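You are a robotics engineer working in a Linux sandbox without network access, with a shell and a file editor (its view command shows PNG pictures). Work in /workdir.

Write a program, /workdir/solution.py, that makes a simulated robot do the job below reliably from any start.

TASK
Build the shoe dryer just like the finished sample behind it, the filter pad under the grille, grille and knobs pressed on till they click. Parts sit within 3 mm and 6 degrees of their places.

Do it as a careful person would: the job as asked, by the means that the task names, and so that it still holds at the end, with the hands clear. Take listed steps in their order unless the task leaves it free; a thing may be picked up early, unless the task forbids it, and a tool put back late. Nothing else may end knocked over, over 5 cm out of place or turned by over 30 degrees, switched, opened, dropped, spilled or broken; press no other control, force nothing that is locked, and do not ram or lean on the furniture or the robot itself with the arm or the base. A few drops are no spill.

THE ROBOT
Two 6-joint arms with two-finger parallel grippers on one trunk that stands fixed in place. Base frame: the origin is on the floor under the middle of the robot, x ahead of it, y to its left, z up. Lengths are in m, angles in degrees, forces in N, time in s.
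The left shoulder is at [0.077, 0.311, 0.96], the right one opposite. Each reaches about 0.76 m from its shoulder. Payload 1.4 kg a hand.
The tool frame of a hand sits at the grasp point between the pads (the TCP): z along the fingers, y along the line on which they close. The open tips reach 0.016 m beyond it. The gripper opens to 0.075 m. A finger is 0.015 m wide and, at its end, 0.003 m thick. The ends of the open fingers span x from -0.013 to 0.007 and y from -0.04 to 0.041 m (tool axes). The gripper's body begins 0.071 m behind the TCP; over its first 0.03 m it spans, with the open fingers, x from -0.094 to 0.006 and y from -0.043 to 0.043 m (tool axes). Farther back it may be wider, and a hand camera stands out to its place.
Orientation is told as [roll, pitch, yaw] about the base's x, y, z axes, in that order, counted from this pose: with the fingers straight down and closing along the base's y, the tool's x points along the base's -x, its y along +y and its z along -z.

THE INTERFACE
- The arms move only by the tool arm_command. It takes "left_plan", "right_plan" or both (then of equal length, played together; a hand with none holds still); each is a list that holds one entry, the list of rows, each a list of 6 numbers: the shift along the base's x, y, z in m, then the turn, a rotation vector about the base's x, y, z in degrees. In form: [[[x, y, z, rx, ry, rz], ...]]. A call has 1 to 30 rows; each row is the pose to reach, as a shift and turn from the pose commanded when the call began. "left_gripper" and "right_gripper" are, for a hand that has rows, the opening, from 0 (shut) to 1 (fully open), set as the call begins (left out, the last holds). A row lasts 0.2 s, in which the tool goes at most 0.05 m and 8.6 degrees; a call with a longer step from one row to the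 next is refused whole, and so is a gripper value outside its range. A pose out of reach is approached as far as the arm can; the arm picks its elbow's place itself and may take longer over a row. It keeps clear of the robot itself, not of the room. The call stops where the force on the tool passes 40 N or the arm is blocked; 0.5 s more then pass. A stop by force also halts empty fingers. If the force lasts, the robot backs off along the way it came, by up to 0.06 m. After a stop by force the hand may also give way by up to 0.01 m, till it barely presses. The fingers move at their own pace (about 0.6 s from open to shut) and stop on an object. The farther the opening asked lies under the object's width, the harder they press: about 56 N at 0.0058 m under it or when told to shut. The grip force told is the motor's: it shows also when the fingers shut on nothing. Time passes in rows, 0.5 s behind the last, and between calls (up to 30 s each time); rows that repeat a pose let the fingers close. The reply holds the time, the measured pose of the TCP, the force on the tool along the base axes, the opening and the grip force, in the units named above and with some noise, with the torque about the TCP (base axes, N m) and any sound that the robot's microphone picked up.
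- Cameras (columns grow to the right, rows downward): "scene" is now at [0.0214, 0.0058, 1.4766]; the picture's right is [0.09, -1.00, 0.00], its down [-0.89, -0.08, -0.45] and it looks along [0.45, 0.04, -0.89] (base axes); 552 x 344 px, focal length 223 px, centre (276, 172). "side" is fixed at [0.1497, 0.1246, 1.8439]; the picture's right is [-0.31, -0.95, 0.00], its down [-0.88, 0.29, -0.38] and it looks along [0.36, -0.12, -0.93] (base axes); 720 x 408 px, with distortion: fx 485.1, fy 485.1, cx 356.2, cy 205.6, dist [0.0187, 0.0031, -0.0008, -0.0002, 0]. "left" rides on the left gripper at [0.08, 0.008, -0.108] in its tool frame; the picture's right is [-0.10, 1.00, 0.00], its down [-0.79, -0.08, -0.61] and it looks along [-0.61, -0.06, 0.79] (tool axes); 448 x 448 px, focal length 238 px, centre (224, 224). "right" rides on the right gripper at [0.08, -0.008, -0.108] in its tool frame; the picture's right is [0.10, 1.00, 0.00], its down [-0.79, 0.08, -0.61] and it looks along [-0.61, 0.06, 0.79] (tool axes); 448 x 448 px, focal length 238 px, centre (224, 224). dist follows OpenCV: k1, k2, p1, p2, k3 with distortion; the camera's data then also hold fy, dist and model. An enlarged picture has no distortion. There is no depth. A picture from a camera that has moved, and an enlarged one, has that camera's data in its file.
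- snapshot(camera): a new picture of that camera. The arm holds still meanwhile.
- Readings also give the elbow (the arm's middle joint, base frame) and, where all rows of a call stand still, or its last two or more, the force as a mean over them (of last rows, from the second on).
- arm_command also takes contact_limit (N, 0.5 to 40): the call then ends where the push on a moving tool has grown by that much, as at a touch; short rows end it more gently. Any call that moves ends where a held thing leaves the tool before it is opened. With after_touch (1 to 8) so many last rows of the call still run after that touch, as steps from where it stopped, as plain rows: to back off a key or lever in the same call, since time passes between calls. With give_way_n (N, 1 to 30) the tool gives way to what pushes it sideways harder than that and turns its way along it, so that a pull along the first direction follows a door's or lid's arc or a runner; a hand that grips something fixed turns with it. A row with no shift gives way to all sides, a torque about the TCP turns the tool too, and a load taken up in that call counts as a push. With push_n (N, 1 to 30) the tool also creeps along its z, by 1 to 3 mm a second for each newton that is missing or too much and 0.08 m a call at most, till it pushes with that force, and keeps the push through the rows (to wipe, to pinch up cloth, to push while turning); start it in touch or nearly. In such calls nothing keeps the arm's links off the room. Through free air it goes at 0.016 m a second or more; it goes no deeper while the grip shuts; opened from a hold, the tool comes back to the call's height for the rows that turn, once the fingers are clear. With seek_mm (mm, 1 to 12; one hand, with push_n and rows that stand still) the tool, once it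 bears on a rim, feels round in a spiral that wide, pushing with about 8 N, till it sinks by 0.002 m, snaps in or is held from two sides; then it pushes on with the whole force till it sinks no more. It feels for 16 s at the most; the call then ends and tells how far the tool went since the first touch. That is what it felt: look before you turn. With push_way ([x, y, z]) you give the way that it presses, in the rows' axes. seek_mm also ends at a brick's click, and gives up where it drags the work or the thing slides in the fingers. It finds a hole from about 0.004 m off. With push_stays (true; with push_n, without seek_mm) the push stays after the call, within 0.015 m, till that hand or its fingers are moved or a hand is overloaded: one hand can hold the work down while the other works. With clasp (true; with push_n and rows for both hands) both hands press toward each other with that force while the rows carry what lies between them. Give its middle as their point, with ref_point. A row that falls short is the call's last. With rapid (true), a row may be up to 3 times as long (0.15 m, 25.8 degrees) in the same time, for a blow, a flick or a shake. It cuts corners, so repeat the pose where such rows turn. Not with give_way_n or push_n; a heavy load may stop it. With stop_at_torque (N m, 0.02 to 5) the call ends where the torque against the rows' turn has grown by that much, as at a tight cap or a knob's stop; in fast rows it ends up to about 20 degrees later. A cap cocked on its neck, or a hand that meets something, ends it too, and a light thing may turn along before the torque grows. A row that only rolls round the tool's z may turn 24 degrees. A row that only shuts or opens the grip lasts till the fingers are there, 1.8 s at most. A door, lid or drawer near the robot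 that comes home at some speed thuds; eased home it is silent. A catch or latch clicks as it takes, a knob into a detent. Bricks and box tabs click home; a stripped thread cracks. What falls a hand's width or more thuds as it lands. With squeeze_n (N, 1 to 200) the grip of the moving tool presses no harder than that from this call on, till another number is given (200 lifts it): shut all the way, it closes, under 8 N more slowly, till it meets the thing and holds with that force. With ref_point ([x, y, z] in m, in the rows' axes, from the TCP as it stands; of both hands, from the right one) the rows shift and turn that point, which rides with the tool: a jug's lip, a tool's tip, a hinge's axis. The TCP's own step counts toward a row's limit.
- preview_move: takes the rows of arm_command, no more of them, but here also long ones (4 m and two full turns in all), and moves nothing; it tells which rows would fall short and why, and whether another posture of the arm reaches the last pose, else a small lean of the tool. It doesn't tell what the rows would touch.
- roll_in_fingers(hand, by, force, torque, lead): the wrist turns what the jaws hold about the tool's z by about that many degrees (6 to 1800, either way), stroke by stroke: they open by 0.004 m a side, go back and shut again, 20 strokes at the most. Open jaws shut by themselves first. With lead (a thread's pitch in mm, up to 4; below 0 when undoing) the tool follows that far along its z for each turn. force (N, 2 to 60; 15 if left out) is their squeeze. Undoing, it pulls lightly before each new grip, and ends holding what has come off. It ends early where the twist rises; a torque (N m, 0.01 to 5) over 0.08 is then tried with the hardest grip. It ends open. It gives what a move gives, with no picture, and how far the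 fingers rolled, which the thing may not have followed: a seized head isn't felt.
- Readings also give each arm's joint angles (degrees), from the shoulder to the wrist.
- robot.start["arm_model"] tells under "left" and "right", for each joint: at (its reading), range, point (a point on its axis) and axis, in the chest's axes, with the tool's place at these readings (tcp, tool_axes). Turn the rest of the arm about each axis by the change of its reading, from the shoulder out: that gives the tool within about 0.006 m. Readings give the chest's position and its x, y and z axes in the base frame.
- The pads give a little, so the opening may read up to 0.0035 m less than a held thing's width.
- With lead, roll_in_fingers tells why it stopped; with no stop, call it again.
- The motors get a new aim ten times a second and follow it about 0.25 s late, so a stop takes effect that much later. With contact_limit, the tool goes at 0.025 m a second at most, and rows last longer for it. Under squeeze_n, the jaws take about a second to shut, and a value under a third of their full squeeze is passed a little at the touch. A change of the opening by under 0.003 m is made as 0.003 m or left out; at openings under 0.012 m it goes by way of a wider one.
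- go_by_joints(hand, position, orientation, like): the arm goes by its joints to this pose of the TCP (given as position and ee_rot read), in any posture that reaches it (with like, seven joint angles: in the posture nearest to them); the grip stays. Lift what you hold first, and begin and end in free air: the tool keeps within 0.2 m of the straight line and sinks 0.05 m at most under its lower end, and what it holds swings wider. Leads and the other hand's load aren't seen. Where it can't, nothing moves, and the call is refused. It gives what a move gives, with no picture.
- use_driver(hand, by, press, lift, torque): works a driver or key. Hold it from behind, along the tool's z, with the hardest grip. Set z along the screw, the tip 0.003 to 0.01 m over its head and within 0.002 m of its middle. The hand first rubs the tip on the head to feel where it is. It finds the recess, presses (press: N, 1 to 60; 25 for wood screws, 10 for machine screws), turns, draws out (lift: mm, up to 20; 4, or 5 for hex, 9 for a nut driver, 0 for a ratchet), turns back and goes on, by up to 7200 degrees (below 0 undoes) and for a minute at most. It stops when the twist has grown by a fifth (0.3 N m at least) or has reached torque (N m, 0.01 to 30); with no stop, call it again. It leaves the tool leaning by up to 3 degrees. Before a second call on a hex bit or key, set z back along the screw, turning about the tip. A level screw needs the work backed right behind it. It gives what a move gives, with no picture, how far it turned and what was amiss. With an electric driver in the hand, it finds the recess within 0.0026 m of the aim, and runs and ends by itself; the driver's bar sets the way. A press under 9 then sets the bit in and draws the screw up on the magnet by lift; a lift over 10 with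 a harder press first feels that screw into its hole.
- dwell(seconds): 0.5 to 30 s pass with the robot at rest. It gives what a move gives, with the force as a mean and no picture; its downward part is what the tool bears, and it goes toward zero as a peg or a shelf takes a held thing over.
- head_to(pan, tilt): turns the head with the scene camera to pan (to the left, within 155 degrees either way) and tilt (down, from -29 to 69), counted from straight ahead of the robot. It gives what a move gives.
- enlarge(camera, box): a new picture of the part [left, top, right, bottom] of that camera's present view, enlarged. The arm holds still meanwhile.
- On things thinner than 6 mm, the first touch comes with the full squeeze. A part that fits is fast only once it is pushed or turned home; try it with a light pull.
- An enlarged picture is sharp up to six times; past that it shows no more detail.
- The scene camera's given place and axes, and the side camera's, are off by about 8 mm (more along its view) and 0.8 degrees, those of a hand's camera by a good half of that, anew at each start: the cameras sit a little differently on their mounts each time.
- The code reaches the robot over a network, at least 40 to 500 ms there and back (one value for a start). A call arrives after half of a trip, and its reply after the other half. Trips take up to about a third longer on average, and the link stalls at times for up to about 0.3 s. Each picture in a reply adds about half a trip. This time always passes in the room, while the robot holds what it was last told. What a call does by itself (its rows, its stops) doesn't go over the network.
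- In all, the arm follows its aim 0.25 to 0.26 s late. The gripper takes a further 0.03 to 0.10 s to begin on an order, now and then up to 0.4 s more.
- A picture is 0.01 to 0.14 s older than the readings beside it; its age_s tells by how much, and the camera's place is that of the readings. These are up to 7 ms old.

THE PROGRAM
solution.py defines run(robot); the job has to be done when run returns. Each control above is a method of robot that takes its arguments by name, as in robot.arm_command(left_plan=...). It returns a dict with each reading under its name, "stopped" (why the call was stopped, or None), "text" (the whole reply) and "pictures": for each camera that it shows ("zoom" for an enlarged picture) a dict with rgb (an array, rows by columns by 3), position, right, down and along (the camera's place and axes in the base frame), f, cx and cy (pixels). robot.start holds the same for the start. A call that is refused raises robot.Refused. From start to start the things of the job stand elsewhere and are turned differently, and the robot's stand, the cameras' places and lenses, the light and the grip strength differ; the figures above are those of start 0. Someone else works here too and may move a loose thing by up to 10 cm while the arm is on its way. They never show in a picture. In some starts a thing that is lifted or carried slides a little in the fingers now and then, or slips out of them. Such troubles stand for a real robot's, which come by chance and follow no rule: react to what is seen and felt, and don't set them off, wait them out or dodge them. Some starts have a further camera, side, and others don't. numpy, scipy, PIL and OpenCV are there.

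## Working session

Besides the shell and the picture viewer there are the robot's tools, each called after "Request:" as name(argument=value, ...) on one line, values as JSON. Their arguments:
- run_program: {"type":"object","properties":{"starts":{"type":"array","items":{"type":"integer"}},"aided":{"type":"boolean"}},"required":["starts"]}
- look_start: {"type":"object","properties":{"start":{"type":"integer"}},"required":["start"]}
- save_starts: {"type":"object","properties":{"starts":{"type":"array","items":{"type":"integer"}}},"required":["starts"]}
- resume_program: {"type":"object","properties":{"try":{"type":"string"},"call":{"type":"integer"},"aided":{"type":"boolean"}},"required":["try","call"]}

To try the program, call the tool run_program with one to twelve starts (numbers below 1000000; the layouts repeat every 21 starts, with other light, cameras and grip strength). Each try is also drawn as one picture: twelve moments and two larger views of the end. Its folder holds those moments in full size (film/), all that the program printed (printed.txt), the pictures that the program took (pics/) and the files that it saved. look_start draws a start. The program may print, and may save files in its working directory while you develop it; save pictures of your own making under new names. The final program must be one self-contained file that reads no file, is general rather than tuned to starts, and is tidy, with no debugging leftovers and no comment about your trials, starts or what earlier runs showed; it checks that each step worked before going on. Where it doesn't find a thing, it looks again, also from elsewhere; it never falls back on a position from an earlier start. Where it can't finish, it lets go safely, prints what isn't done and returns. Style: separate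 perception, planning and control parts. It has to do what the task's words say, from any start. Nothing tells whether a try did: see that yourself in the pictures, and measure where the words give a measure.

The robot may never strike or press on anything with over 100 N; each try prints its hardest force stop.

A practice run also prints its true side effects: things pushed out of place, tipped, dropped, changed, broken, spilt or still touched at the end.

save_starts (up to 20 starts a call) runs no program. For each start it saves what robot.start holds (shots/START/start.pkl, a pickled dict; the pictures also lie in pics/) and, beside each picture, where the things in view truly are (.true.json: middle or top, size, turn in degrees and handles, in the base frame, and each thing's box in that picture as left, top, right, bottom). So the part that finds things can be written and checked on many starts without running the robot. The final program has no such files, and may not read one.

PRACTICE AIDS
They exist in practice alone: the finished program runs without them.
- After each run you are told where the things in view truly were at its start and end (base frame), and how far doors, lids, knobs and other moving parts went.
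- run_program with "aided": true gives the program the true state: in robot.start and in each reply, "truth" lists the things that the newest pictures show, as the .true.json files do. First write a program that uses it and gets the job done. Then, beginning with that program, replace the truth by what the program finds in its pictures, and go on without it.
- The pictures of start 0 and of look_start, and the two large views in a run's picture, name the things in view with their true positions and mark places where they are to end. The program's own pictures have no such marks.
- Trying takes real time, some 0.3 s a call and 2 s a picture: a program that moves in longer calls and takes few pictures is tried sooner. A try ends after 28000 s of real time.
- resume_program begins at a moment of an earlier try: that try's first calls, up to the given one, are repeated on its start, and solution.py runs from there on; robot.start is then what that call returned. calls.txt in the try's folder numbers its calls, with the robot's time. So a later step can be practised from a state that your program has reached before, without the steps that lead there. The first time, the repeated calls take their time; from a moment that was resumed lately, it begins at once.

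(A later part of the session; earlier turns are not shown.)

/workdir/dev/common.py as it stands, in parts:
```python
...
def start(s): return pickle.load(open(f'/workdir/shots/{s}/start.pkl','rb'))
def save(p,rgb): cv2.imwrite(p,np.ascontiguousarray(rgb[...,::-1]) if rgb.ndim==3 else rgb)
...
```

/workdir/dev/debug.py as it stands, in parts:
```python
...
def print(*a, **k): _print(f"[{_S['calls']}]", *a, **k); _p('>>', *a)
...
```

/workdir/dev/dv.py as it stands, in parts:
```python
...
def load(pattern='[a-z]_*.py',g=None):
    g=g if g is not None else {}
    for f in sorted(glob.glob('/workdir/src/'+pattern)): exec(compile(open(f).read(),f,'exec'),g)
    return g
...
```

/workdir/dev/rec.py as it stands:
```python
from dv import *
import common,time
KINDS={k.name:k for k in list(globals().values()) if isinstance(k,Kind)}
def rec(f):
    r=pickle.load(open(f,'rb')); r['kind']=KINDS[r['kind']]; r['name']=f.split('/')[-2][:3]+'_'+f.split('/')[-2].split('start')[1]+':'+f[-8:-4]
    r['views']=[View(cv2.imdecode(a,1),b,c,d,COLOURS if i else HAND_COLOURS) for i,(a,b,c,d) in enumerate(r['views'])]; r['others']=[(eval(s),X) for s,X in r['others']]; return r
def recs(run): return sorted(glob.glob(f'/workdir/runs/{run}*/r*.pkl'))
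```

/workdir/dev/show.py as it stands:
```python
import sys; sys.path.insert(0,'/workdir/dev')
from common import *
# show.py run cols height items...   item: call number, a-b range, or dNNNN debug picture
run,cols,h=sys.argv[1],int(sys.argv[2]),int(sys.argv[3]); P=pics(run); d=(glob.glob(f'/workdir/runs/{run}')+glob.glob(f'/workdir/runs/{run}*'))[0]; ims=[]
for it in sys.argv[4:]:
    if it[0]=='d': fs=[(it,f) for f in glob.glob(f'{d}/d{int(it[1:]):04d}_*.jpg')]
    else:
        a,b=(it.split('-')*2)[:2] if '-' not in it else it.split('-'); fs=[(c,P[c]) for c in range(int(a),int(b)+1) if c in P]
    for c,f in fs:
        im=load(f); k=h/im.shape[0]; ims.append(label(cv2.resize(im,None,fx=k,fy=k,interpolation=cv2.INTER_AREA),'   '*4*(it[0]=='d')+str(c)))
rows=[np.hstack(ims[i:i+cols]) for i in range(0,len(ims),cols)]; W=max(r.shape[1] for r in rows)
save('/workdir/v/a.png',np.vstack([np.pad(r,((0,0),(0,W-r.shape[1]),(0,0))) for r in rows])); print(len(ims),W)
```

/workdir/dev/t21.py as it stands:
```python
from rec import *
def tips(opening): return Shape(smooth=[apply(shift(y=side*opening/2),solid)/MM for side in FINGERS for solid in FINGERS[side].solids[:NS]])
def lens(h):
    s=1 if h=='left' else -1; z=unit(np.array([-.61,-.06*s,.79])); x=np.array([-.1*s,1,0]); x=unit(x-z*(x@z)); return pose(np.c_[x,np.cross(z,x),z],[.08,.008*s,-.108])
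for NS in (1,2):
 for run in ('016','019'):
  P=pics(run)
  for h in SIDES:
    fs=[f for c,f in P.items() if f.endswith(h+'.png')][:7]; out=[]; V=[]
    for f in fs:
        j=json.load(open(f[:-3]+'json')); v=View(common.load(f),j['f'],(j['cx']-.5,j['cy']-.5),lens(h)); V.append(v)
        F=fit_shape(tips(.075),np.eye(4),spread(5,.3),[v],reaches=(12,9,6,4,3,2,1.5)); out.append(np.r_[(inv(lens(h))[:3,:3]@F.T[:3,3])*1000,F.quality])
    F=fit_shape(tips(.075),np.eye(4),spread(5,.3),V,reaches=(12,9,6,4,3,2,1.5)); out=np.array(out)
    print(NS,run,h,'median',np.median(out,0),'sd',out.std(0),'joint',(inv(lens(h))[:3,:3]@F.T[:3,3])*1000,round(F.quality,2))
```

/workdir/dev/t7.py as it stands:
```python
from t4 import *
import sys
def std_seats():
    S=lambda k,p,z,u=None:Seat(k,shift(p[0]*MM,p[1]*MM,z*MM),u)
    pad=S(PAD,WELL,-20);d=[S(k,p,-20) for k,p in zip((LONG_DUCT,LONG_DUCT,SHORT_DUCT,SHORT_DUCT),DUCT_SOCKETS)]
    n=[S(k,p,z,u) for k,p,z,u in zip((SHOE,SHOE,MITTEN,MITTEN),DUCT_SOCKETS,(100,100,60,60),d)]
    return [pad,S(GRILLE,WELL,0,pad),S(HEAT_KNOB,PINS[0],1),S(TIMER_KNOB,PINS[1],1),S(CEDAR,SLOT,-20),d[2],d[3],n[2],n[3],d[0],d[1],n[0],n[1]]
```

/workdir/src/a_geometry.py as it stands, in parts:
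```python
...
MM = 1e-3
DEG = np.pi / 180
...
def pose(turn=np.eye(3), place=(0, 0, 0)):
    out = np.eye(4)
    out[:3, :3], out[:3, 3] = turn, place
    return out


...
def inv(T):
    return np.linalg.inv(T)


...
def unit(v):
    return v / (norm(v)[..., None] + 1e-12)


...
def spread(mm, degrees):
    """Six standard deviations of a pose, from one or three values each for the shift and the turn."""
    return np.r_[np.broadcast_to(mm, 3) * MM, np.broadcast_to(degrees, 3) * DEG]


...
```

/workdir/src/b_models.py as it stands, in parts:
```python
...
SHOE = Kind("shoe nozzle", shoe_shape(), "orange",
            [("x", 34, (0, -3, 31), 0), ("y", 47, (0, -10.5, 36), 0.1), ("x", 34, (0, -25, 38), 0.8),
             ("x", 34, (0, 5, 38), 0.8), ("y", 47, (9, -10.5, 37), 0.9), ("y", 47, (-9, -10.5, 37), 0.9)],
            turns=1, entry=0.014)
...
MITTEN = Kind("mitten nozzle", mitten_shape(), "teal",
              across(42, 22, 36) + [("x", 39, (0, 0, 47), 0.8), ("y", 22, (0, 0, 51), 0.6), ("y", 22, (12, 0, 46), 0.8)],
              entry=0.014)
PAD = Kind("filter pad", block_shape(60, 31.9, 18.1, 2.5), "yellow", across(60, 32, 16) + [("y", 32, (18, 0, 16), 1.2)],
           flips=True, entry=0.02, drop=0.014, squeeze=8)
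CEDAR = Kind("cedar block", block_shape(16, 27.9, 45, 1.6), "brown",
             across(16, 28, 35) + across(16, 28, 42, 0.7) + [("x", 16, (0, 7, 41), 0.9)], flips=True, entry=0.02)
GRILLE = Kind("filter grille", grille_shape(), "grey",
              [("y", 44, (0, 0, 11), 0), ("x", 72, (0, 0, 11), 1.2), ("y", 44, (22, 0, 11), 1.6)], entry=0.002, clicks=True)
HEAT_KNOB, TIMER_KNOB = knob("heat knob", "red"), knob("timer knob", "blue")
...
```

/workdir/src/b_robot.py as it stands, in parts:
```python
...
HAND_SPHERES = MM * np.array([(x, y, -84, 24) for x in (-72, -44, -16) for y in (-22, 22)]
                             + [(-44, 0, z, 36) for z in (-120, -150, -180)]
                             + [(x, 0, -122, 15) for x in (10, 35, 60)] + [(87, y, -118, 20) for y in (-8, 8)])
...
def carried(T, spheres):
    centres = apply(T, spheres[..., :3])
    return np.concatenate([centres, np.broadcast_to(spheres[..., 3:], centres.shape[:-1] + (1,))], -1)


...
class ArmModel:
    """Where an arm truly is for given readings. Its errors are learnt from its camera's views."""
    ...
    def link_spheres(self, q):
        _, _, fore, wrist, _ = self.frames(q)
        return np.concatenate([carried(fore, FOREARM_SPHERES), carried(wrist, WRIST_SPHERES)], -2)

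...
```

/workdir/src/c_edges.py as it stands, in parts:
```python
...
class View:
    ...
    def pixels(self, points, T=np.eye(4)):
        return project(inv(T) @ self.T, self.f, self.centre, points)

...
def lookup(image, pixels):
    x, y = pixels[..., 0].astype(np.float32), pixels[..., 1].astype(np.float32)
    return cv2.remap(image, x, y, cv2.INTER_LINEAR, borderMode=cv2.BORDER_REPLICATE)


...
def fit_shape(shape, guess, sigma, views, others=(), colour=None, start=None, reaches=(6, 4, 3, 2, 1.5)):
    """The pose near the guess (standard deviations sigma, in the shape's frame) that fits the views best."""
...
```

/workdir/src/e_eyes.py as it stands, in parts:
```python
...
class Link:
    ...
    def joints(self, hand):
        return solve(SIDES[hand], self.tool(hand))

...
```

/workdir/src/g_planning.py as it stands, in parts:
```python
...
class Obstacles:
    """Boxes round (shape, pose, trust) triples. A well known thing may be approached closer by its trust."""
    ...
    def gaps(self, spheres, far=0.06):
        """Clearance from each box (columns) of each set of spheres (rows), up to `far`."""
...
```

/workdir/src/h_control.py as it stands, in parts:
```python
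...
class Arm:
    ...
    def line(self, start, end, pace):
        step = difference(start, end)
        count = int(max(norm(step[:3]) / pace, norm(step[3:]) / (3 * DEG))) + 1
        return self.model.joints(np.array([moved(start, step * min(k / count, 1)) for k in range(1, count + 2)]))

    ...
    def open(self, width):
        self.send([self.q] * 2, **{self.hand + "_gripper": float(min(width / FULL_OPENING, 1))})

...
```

View /workdir/v/a.png

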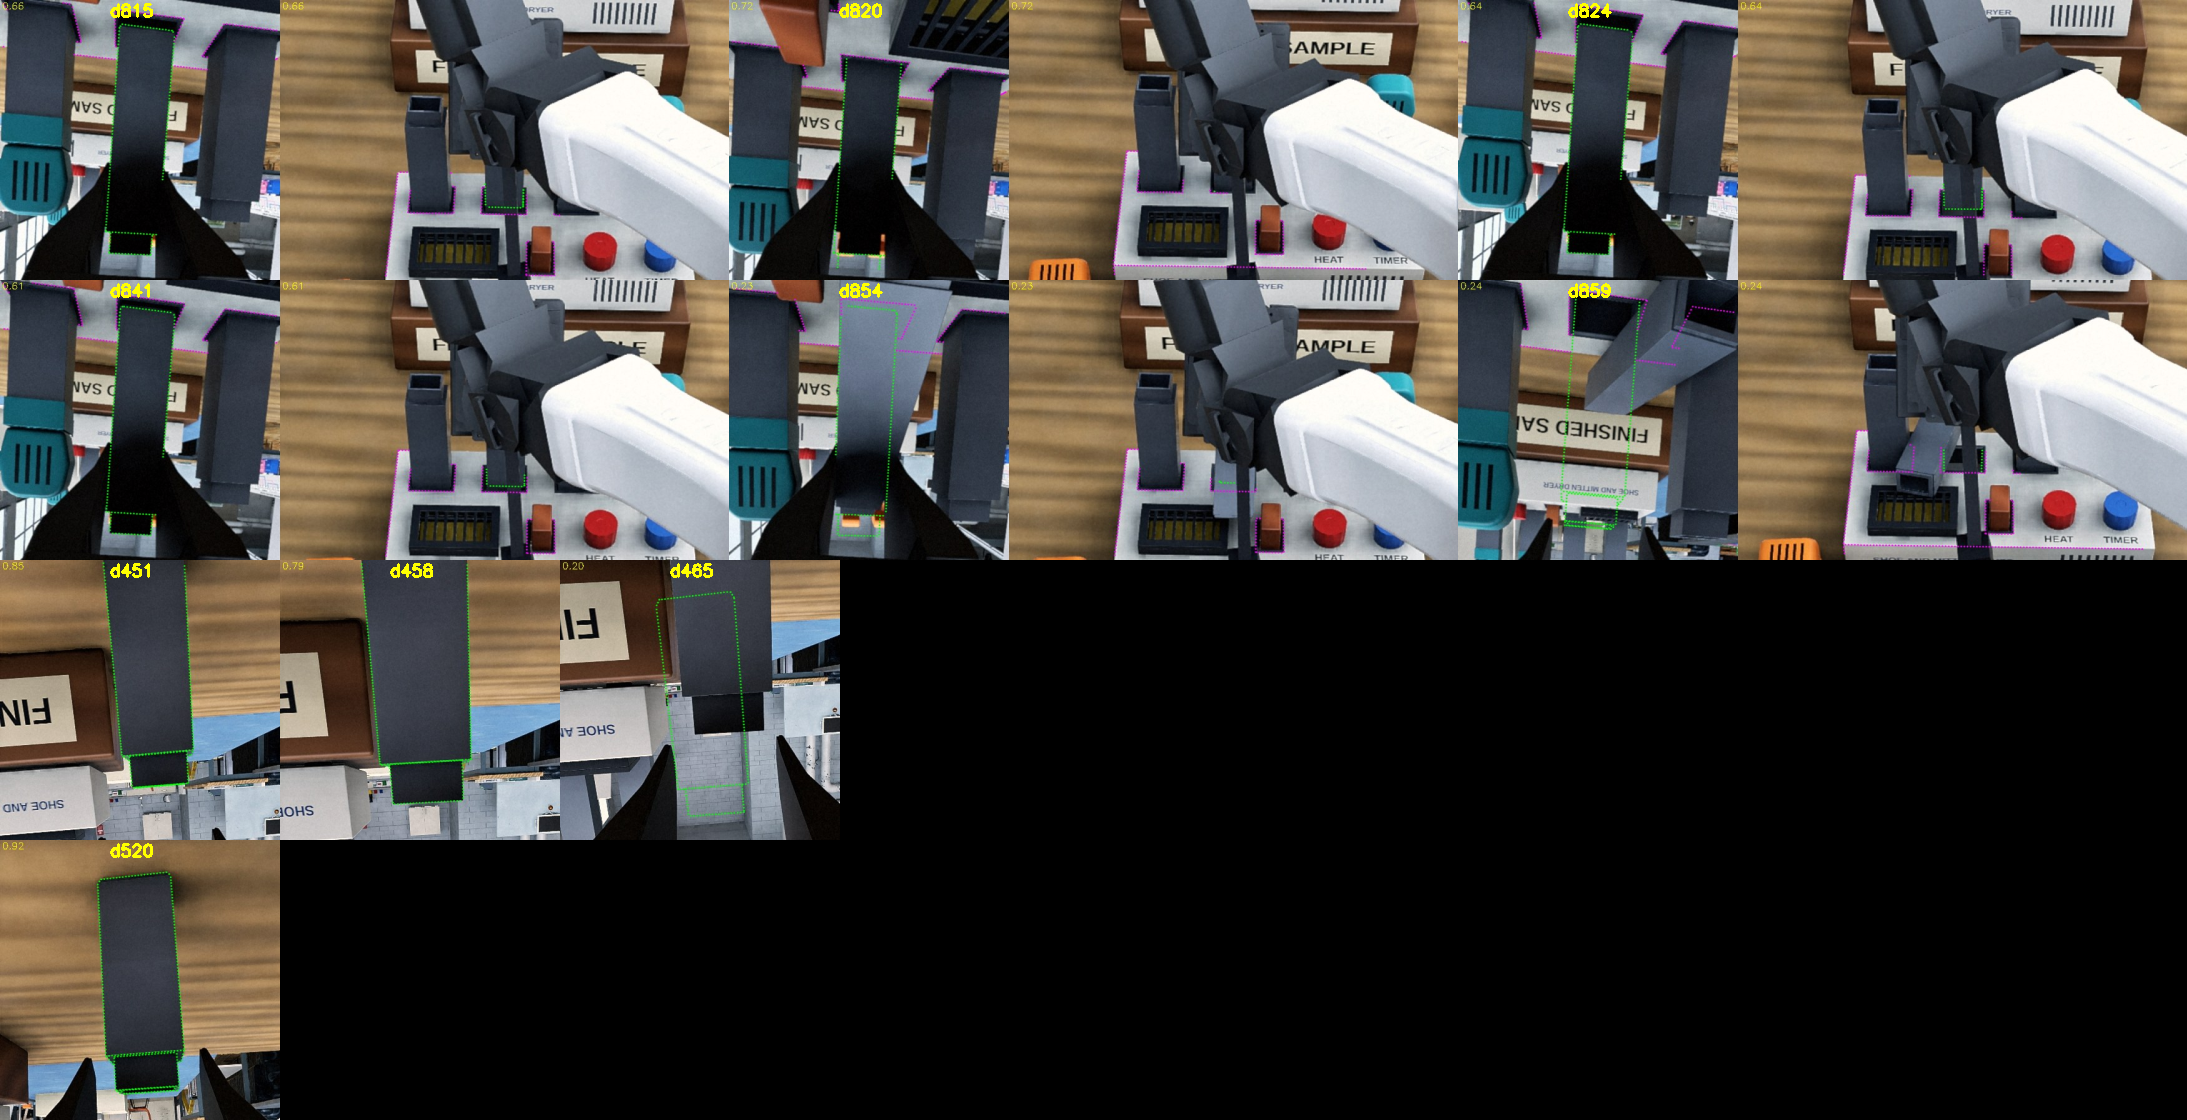

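```bash
cd /workdir/dev; cat dv.py | head -30; cat > t23.py <<'EOF'
from rec import *
from t21 import lens
EOF
cat > t23.py <<'EOF'
from rec import *
def lens(h):
    s=1 if h=='left' else -1; z=unit(np.array([-.61,-.06*s,.79])); x=np.array([-.1*s,1,0]); x=unit(x-z*(x@z)); return pose(np.c_[x,np.cross(z,x),z],[.08,.008*s,-.108])
for n in (451,458,465):
    r=rec(f'/workdir/runs/020_start14/r{n:04d}.pkl'); m=ArmModel(1,lens('left'),0)
    m.errors[:15]=np.array([.5,-.6,-.4,-3,-.5,-1,1.2,-.5,-.4,-20,19.4,-11.3,0,0,0])*np.r_[[DEG]*9,spread(1,1)]
    tool=r['others'][2][1]; q=m.joints(tool); print(n,'q',q/DEG,'tool',tool[:3,3]*1000)
    sph=np.vstack([carried(tool,HAND_SPHERES),m.link_spheres(q)])
    for s,X in r['others'][3:]:
        g=Obstacles([(s,X,0)]).gaps(sph[:,None],.1).min(1)
        if g.min()<.05: print('   ',[k for k,v in KINDS.items() if v.shape is s],X[:3,3]*1000,'gap',round(g.min()*1000),'sphere',g.argmin(),sph[g.argmin()]*1000)
print(len(HAND_SPHERES))
EOF
python3 t23.py
```

```text
import sys,glob,pickle,json
from common import *
def load(pattern='[a-z]_*.py',g=None):
    g=g if g is not None else {}
    for f in sorted(glob.glob('/workdir/src/'+pattern)): exec(compile(open(f).read(),f,'exec'),g)
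    return g
load(g=globals())
np.set_printoptions(precision=2,suppress=True,linewidth=170)
def draw(v,items,k=1,col=(0,255,0),im=None):
    im=cv2.resize(v.rgb,None,fx=k,fy=k,interpolation=cv2.INTER_CUBIC) if im is None else im
    for sh,T,*o in items:
        for p in edge_points(sh,T,v,o[0] if o else (),gap=3.5,most=4000).pixels: cv2.circle(im,tuple(((p+.5)*k*16-8).astype(int)),10,col,-1,cv2.LINE_AA,4)
    return im
451 q [-16.57  67.44 -41.58   4.79  20.34  -8.73] tool [724.94 173.56 853.58]
    ['dryer base'] [622.35   4.22 778.76] gap 32 sphere 12 [582.61 150.76 825.65  20.  ]
    ['shoe nozzle'] [564.59 162.25 728.75] gap 31 sphere 12 [582.61 150.76 825.65  20.  ]
    ['filter pad'] [589.75  73.81 758.76] gap 48 sphere 12 [582.61 150.76 825.65  20.  ]
    ['filter grille'] [589.75  73.81 778.76] gap 34 sphere 12 [582.61 150.76 825.65  20.  ]
458 q [-15.66  82.43 -68.63  13.21  20.74  -9.09] tool [757.81 177.05 851.75]
    ['dryer base'] [622.35   4.22 778.76] gap 22 sphere 12 [618.09 150.14 815.54  20.  ]
    ['shoe nozzle'] [564.59 162.25 728.75] gap 33 sphere 13 [616.06 166.   815.14  20.  ]
    ['filter pad'] [589.75  73.81 758.76] gap 42 sphere 12 [618.09 150.14 815.54  20.  ]
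    ['filter grille'] [589.75  73.81 778.76] gap 28 sphere 12 [618.09 150.14 815.54  20.  ]
465 q [-15.64  85.4  -67.44  15.17  20.25  -8.84] tool [743.95 179.75 799.61]
    ['dryer base'] [622.35   4.22 778.76] gap 6 sphere 12 [600.94 154.97 777.45  20.  ]
    ['shoe nozzle'] [564.59 162.25 728.75] gap -2 sphere 13 [599.04 170.86 777.71  20.  ]
    ['filter pad'] [589.75  73.81 758.76] gap 31 sphere 12 [600.94 154.97 777.45  20.  ]
    ['filter grille'] [589.75  73.81 778.76] gap 25 sphere 12 [600.94 154.97 777.45  20.  ]
14
```

```bash
cd /workdir/dev; python3 - <<'EOF'
from dv import *
S=pickle.load(open('/workdir/shots/0/start.pkl','rb'))
print([j['range'] for j in S['arm_model']['left']['joints']] if 'joints' in S['arm_model']['left'] else S['arm_model']['left'])
for k in (LONG_DUCT,SHORT_DUCT,SHOE,MITTEN,PAD,CEDAR,GRILLE,HEAT_KNOB): print(k.name,[r[2,:3].round(2).tolist() for r in k.rests])
EOF
cat t16.py | head -40; cd ..; python3 dev/show.py 020_start14 4 420 d122 d126 d134 d149
```

```text
{'at': [-32.62, 5.09, 0.0, 100.57, 73.75, 90.63, -32.39], 'range': [[-148.0, 173.0], [-88.0, 118.0], [0.0, 0.0], [2.0, 175.0], [-88.0, 88.0], [2.0, 178.0], [-118.0, 118.0]], 'point': [[0.06, 0.3, -0.0409], [0.0769, 0.3108, 0.0], [0.0769, 0.3108, 0.0], [0.0966, 0.3234, 0.263], [0.3089, 0.4593, 0.2546], [0.3428, 0.481, 0.181], [0.3096, 0.4602, 0.1453]], 'axis': [[0.0, 0.0, -1.0], [-0.5391, 0.8423, 0.0], [0.0, 0.0, 0.0], [-0.5391, 0.8423, 0.0], [-0.5391, 0.8423, 0.0], [0.8422, 0.539, 0.0101], [-0.0026, -0.0148, 0.9999]], 'slides': [False, False, False, False, False, False, False], 'tcp': [0.266, 0.462, 0.0142], 'tool_axes': [[-1.0, -0.004, -0.0026], [-0.004, 0.9999, 0.0148], [0.0026, 0.0148, -0.9999]]}
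long duct [[0.0, 0.0, 1.0], [0.0, 1.0, 0.0], [1.0, 0.0, 0.0], [0.0, 0.0, -1.0]]
short duct [[0.0, 0.0, 1.0], [0.0, 1.0, 0.0], [1.0, 0.0, 0.0], [0.0, 0.0, -1.0]]
shoe nozzle [[0.0, 0.0, 1.0], [-1.0, 0.0, 0.0], [1.0, 0.0, 0.0], [0.0, 0.82, 0.57], [0.0, -1.0, -0.01], [0.0, 0.0, -1.0], [0.0, 0.82, -0.57]]
mitten nozzle [[0.0, 0.0, 1.0], [0.0, 1.0, -0.05], [-0.99, 0.0, 0.11], [0.0, 0.0, -1.0]]
filter pad [[0.0, 0.0, 1.0], [0.0, 1.0, 0.0], [-1.0, 0.0, 0.0]]
cedar block [[0.0, 0.0, 1.0], [-1.0, 0.0, 0.0], [0.0, 1.0, 0.0]]
filter grille [[0.0, 0.0, 1.0], [0.0, 0.0, -1.0], [0.0, -1.0, 0.0], [-1.0, 0.0, 0.0]]
heat knob [[0.0, 0.0, 1.0], [0.0, 0.0, -1.0], [0.1, -1.0, 0.0]]
from t7 import *
def scene_of(s):
    B=pickle.load(open('bases.pkl','rb'))[s];seats=std_seats();S=B@shift(0,.29,.068)
    sc=Scene(B,[(PLINTH,S),(BASE,S)]+[(x.kind.shape,S@x.place) for x in seats],seats)
    seen=[]
    for t in truth(s):
        if t['name'] in KINDS and not any(norm(np.array(t['centre'])-c)<.01 for c in seen):
            seen.append(t['centre']);sc.parts.append(Part(KINDS[t['name']],tpose(t)))
    sc.spots=table_spots(sc)
    return sc,[ArmModel(k,np.eye(4),np.arctan2(B[1,1],B[0,1])) for k in SIDES.values()]
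def tl(T): return round(np.degrees(np.arccos(-T[2,2]))*(1 if T[2,0]<=0 else -1))
if __name__=='__main__':
  for s in map(int,sys.argv[1:]):
    sc,M=scene_of(s);t0=time.time();out=[];bad=0
    for n in range(30):
        if not sc.open_seats: break
        m=next_move(sc,M)
        if m is None: out.append('STUCK '+str([x.kind.name for x in sc.open_seats]));break
        mod=M[m.arm];k=m.part.kind
        q=[parked(mod),mod.joints(backed_off(k,m.part.T,m.part.T@m.grasp)),mod.joints(shift(z=LIFT)@m.part.T@m.grasp),mod.joints(shift(z=LIFT+k.entry*bool(m.seat))@m.place@m.grasp),mod.joints(backed_off(k,m.place,m.place@m.grasp))]
        r1=route(mod,q[0],q[1],hand_spheres(m.width+.02),Obstacles.of(sc))
        body=np.vstack([hand_spheres(m.width),np.c_[apply(inv(m.grasp),k.shape.skin),np.zeros(len(k.shape.skin))]])
        r2=route(mod,q[2],q[3],body,Obstacles.of(sc,[m.part]))
        out.append(f"{k.name.replace('filter ','')[:3]}{'LR'[m.arm]}{'' if m.seat else '*'}{'~' if m.skewed else ''}:{m.cost:.1f}/{tl(m.part.T@m.grasp)}>{tl(m.place@m.grasp)}")
        m.part.T=m.place
        if m.seat: m.seat.part=m.part
        r3=route(mod,q[4],q[0],hand_spheres(m.width+.008),Obstacles.of(sc))
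        if any(r is None for r in(r1,r2,r3)): out[-1]+=' NOROUTE'+str([r is None for r in(r1,r2,r3)])
    print(s,len(sc.parts),f'{time.time()-t0:.0f}s',len(out),' '.join(out),flush=True)
4 3028
```

View /workdir/v/a.png

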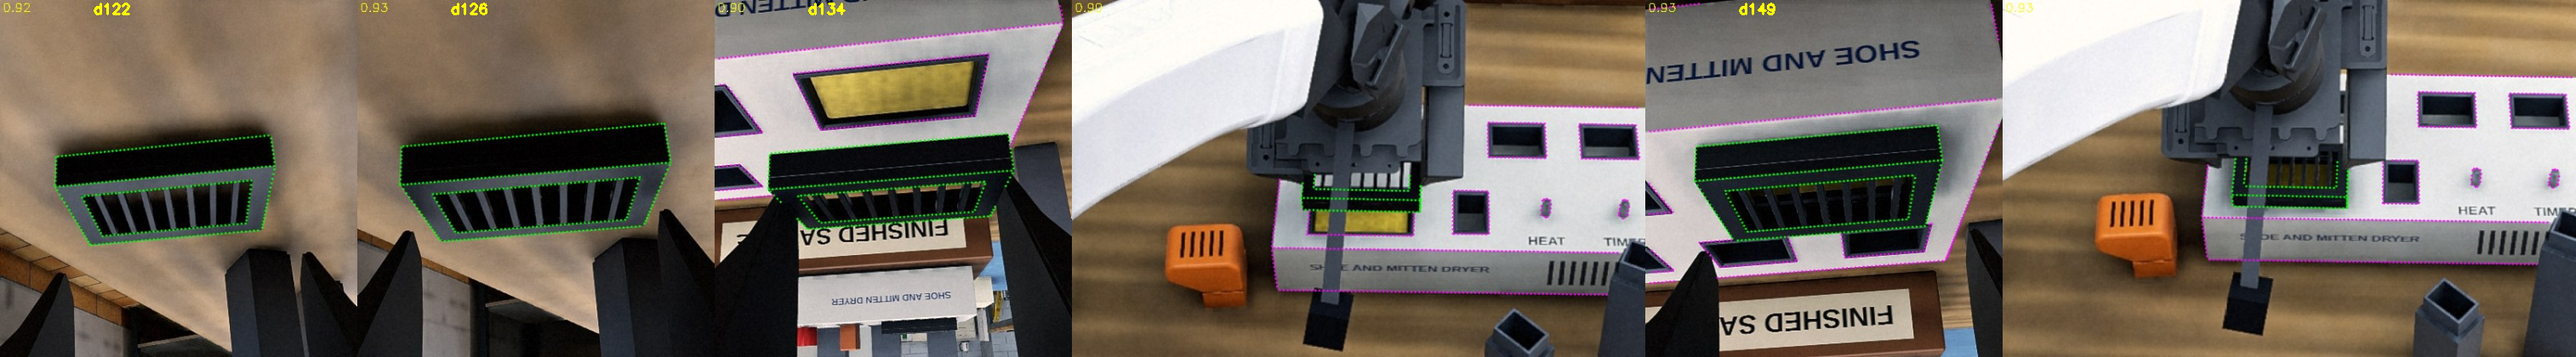

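```bash
cd /workdir/dev; cat > t24.py <<'EOF'
from rec import *
ims=[]
for f in ('020_start14/r0126','020_start3/r0072','020_start3/r0075'):
    r=rec(f'/workdir/runs/{f}.pkl'); v=r['views'][0]
    T=fit_shape(GRILLE.shape,r['T'],spread(2,1),[v],r['others']).T
    print((inv(T)@v.T)[:3,3]*1000)
    x,y=np.meshgrid(np.arange(-38,38,.125),np.arange(-24,24,.125)); P=np.stack([x,y,np.full_like(x,11.8)],-1)*MM
    im=lookup(v.rgb,v.pixels(P,T)); im=(255*(im/255)**.55).astype(np.uint8)
    for k in range(-35,36,5): cv2.line(im,(int((k+38)*8),0),(int((k+38)*8),14 if k else 30),(255,0,0))
    ims.append(im)
save('/workdir/v/a.png',np.hstack(ims))
EOF
python3 t24.py
```

```text
[  -3.79 -132.35   72.52]
[-94.97   9.68 112.46]
[-94.65   9.83 111.7 ]
```

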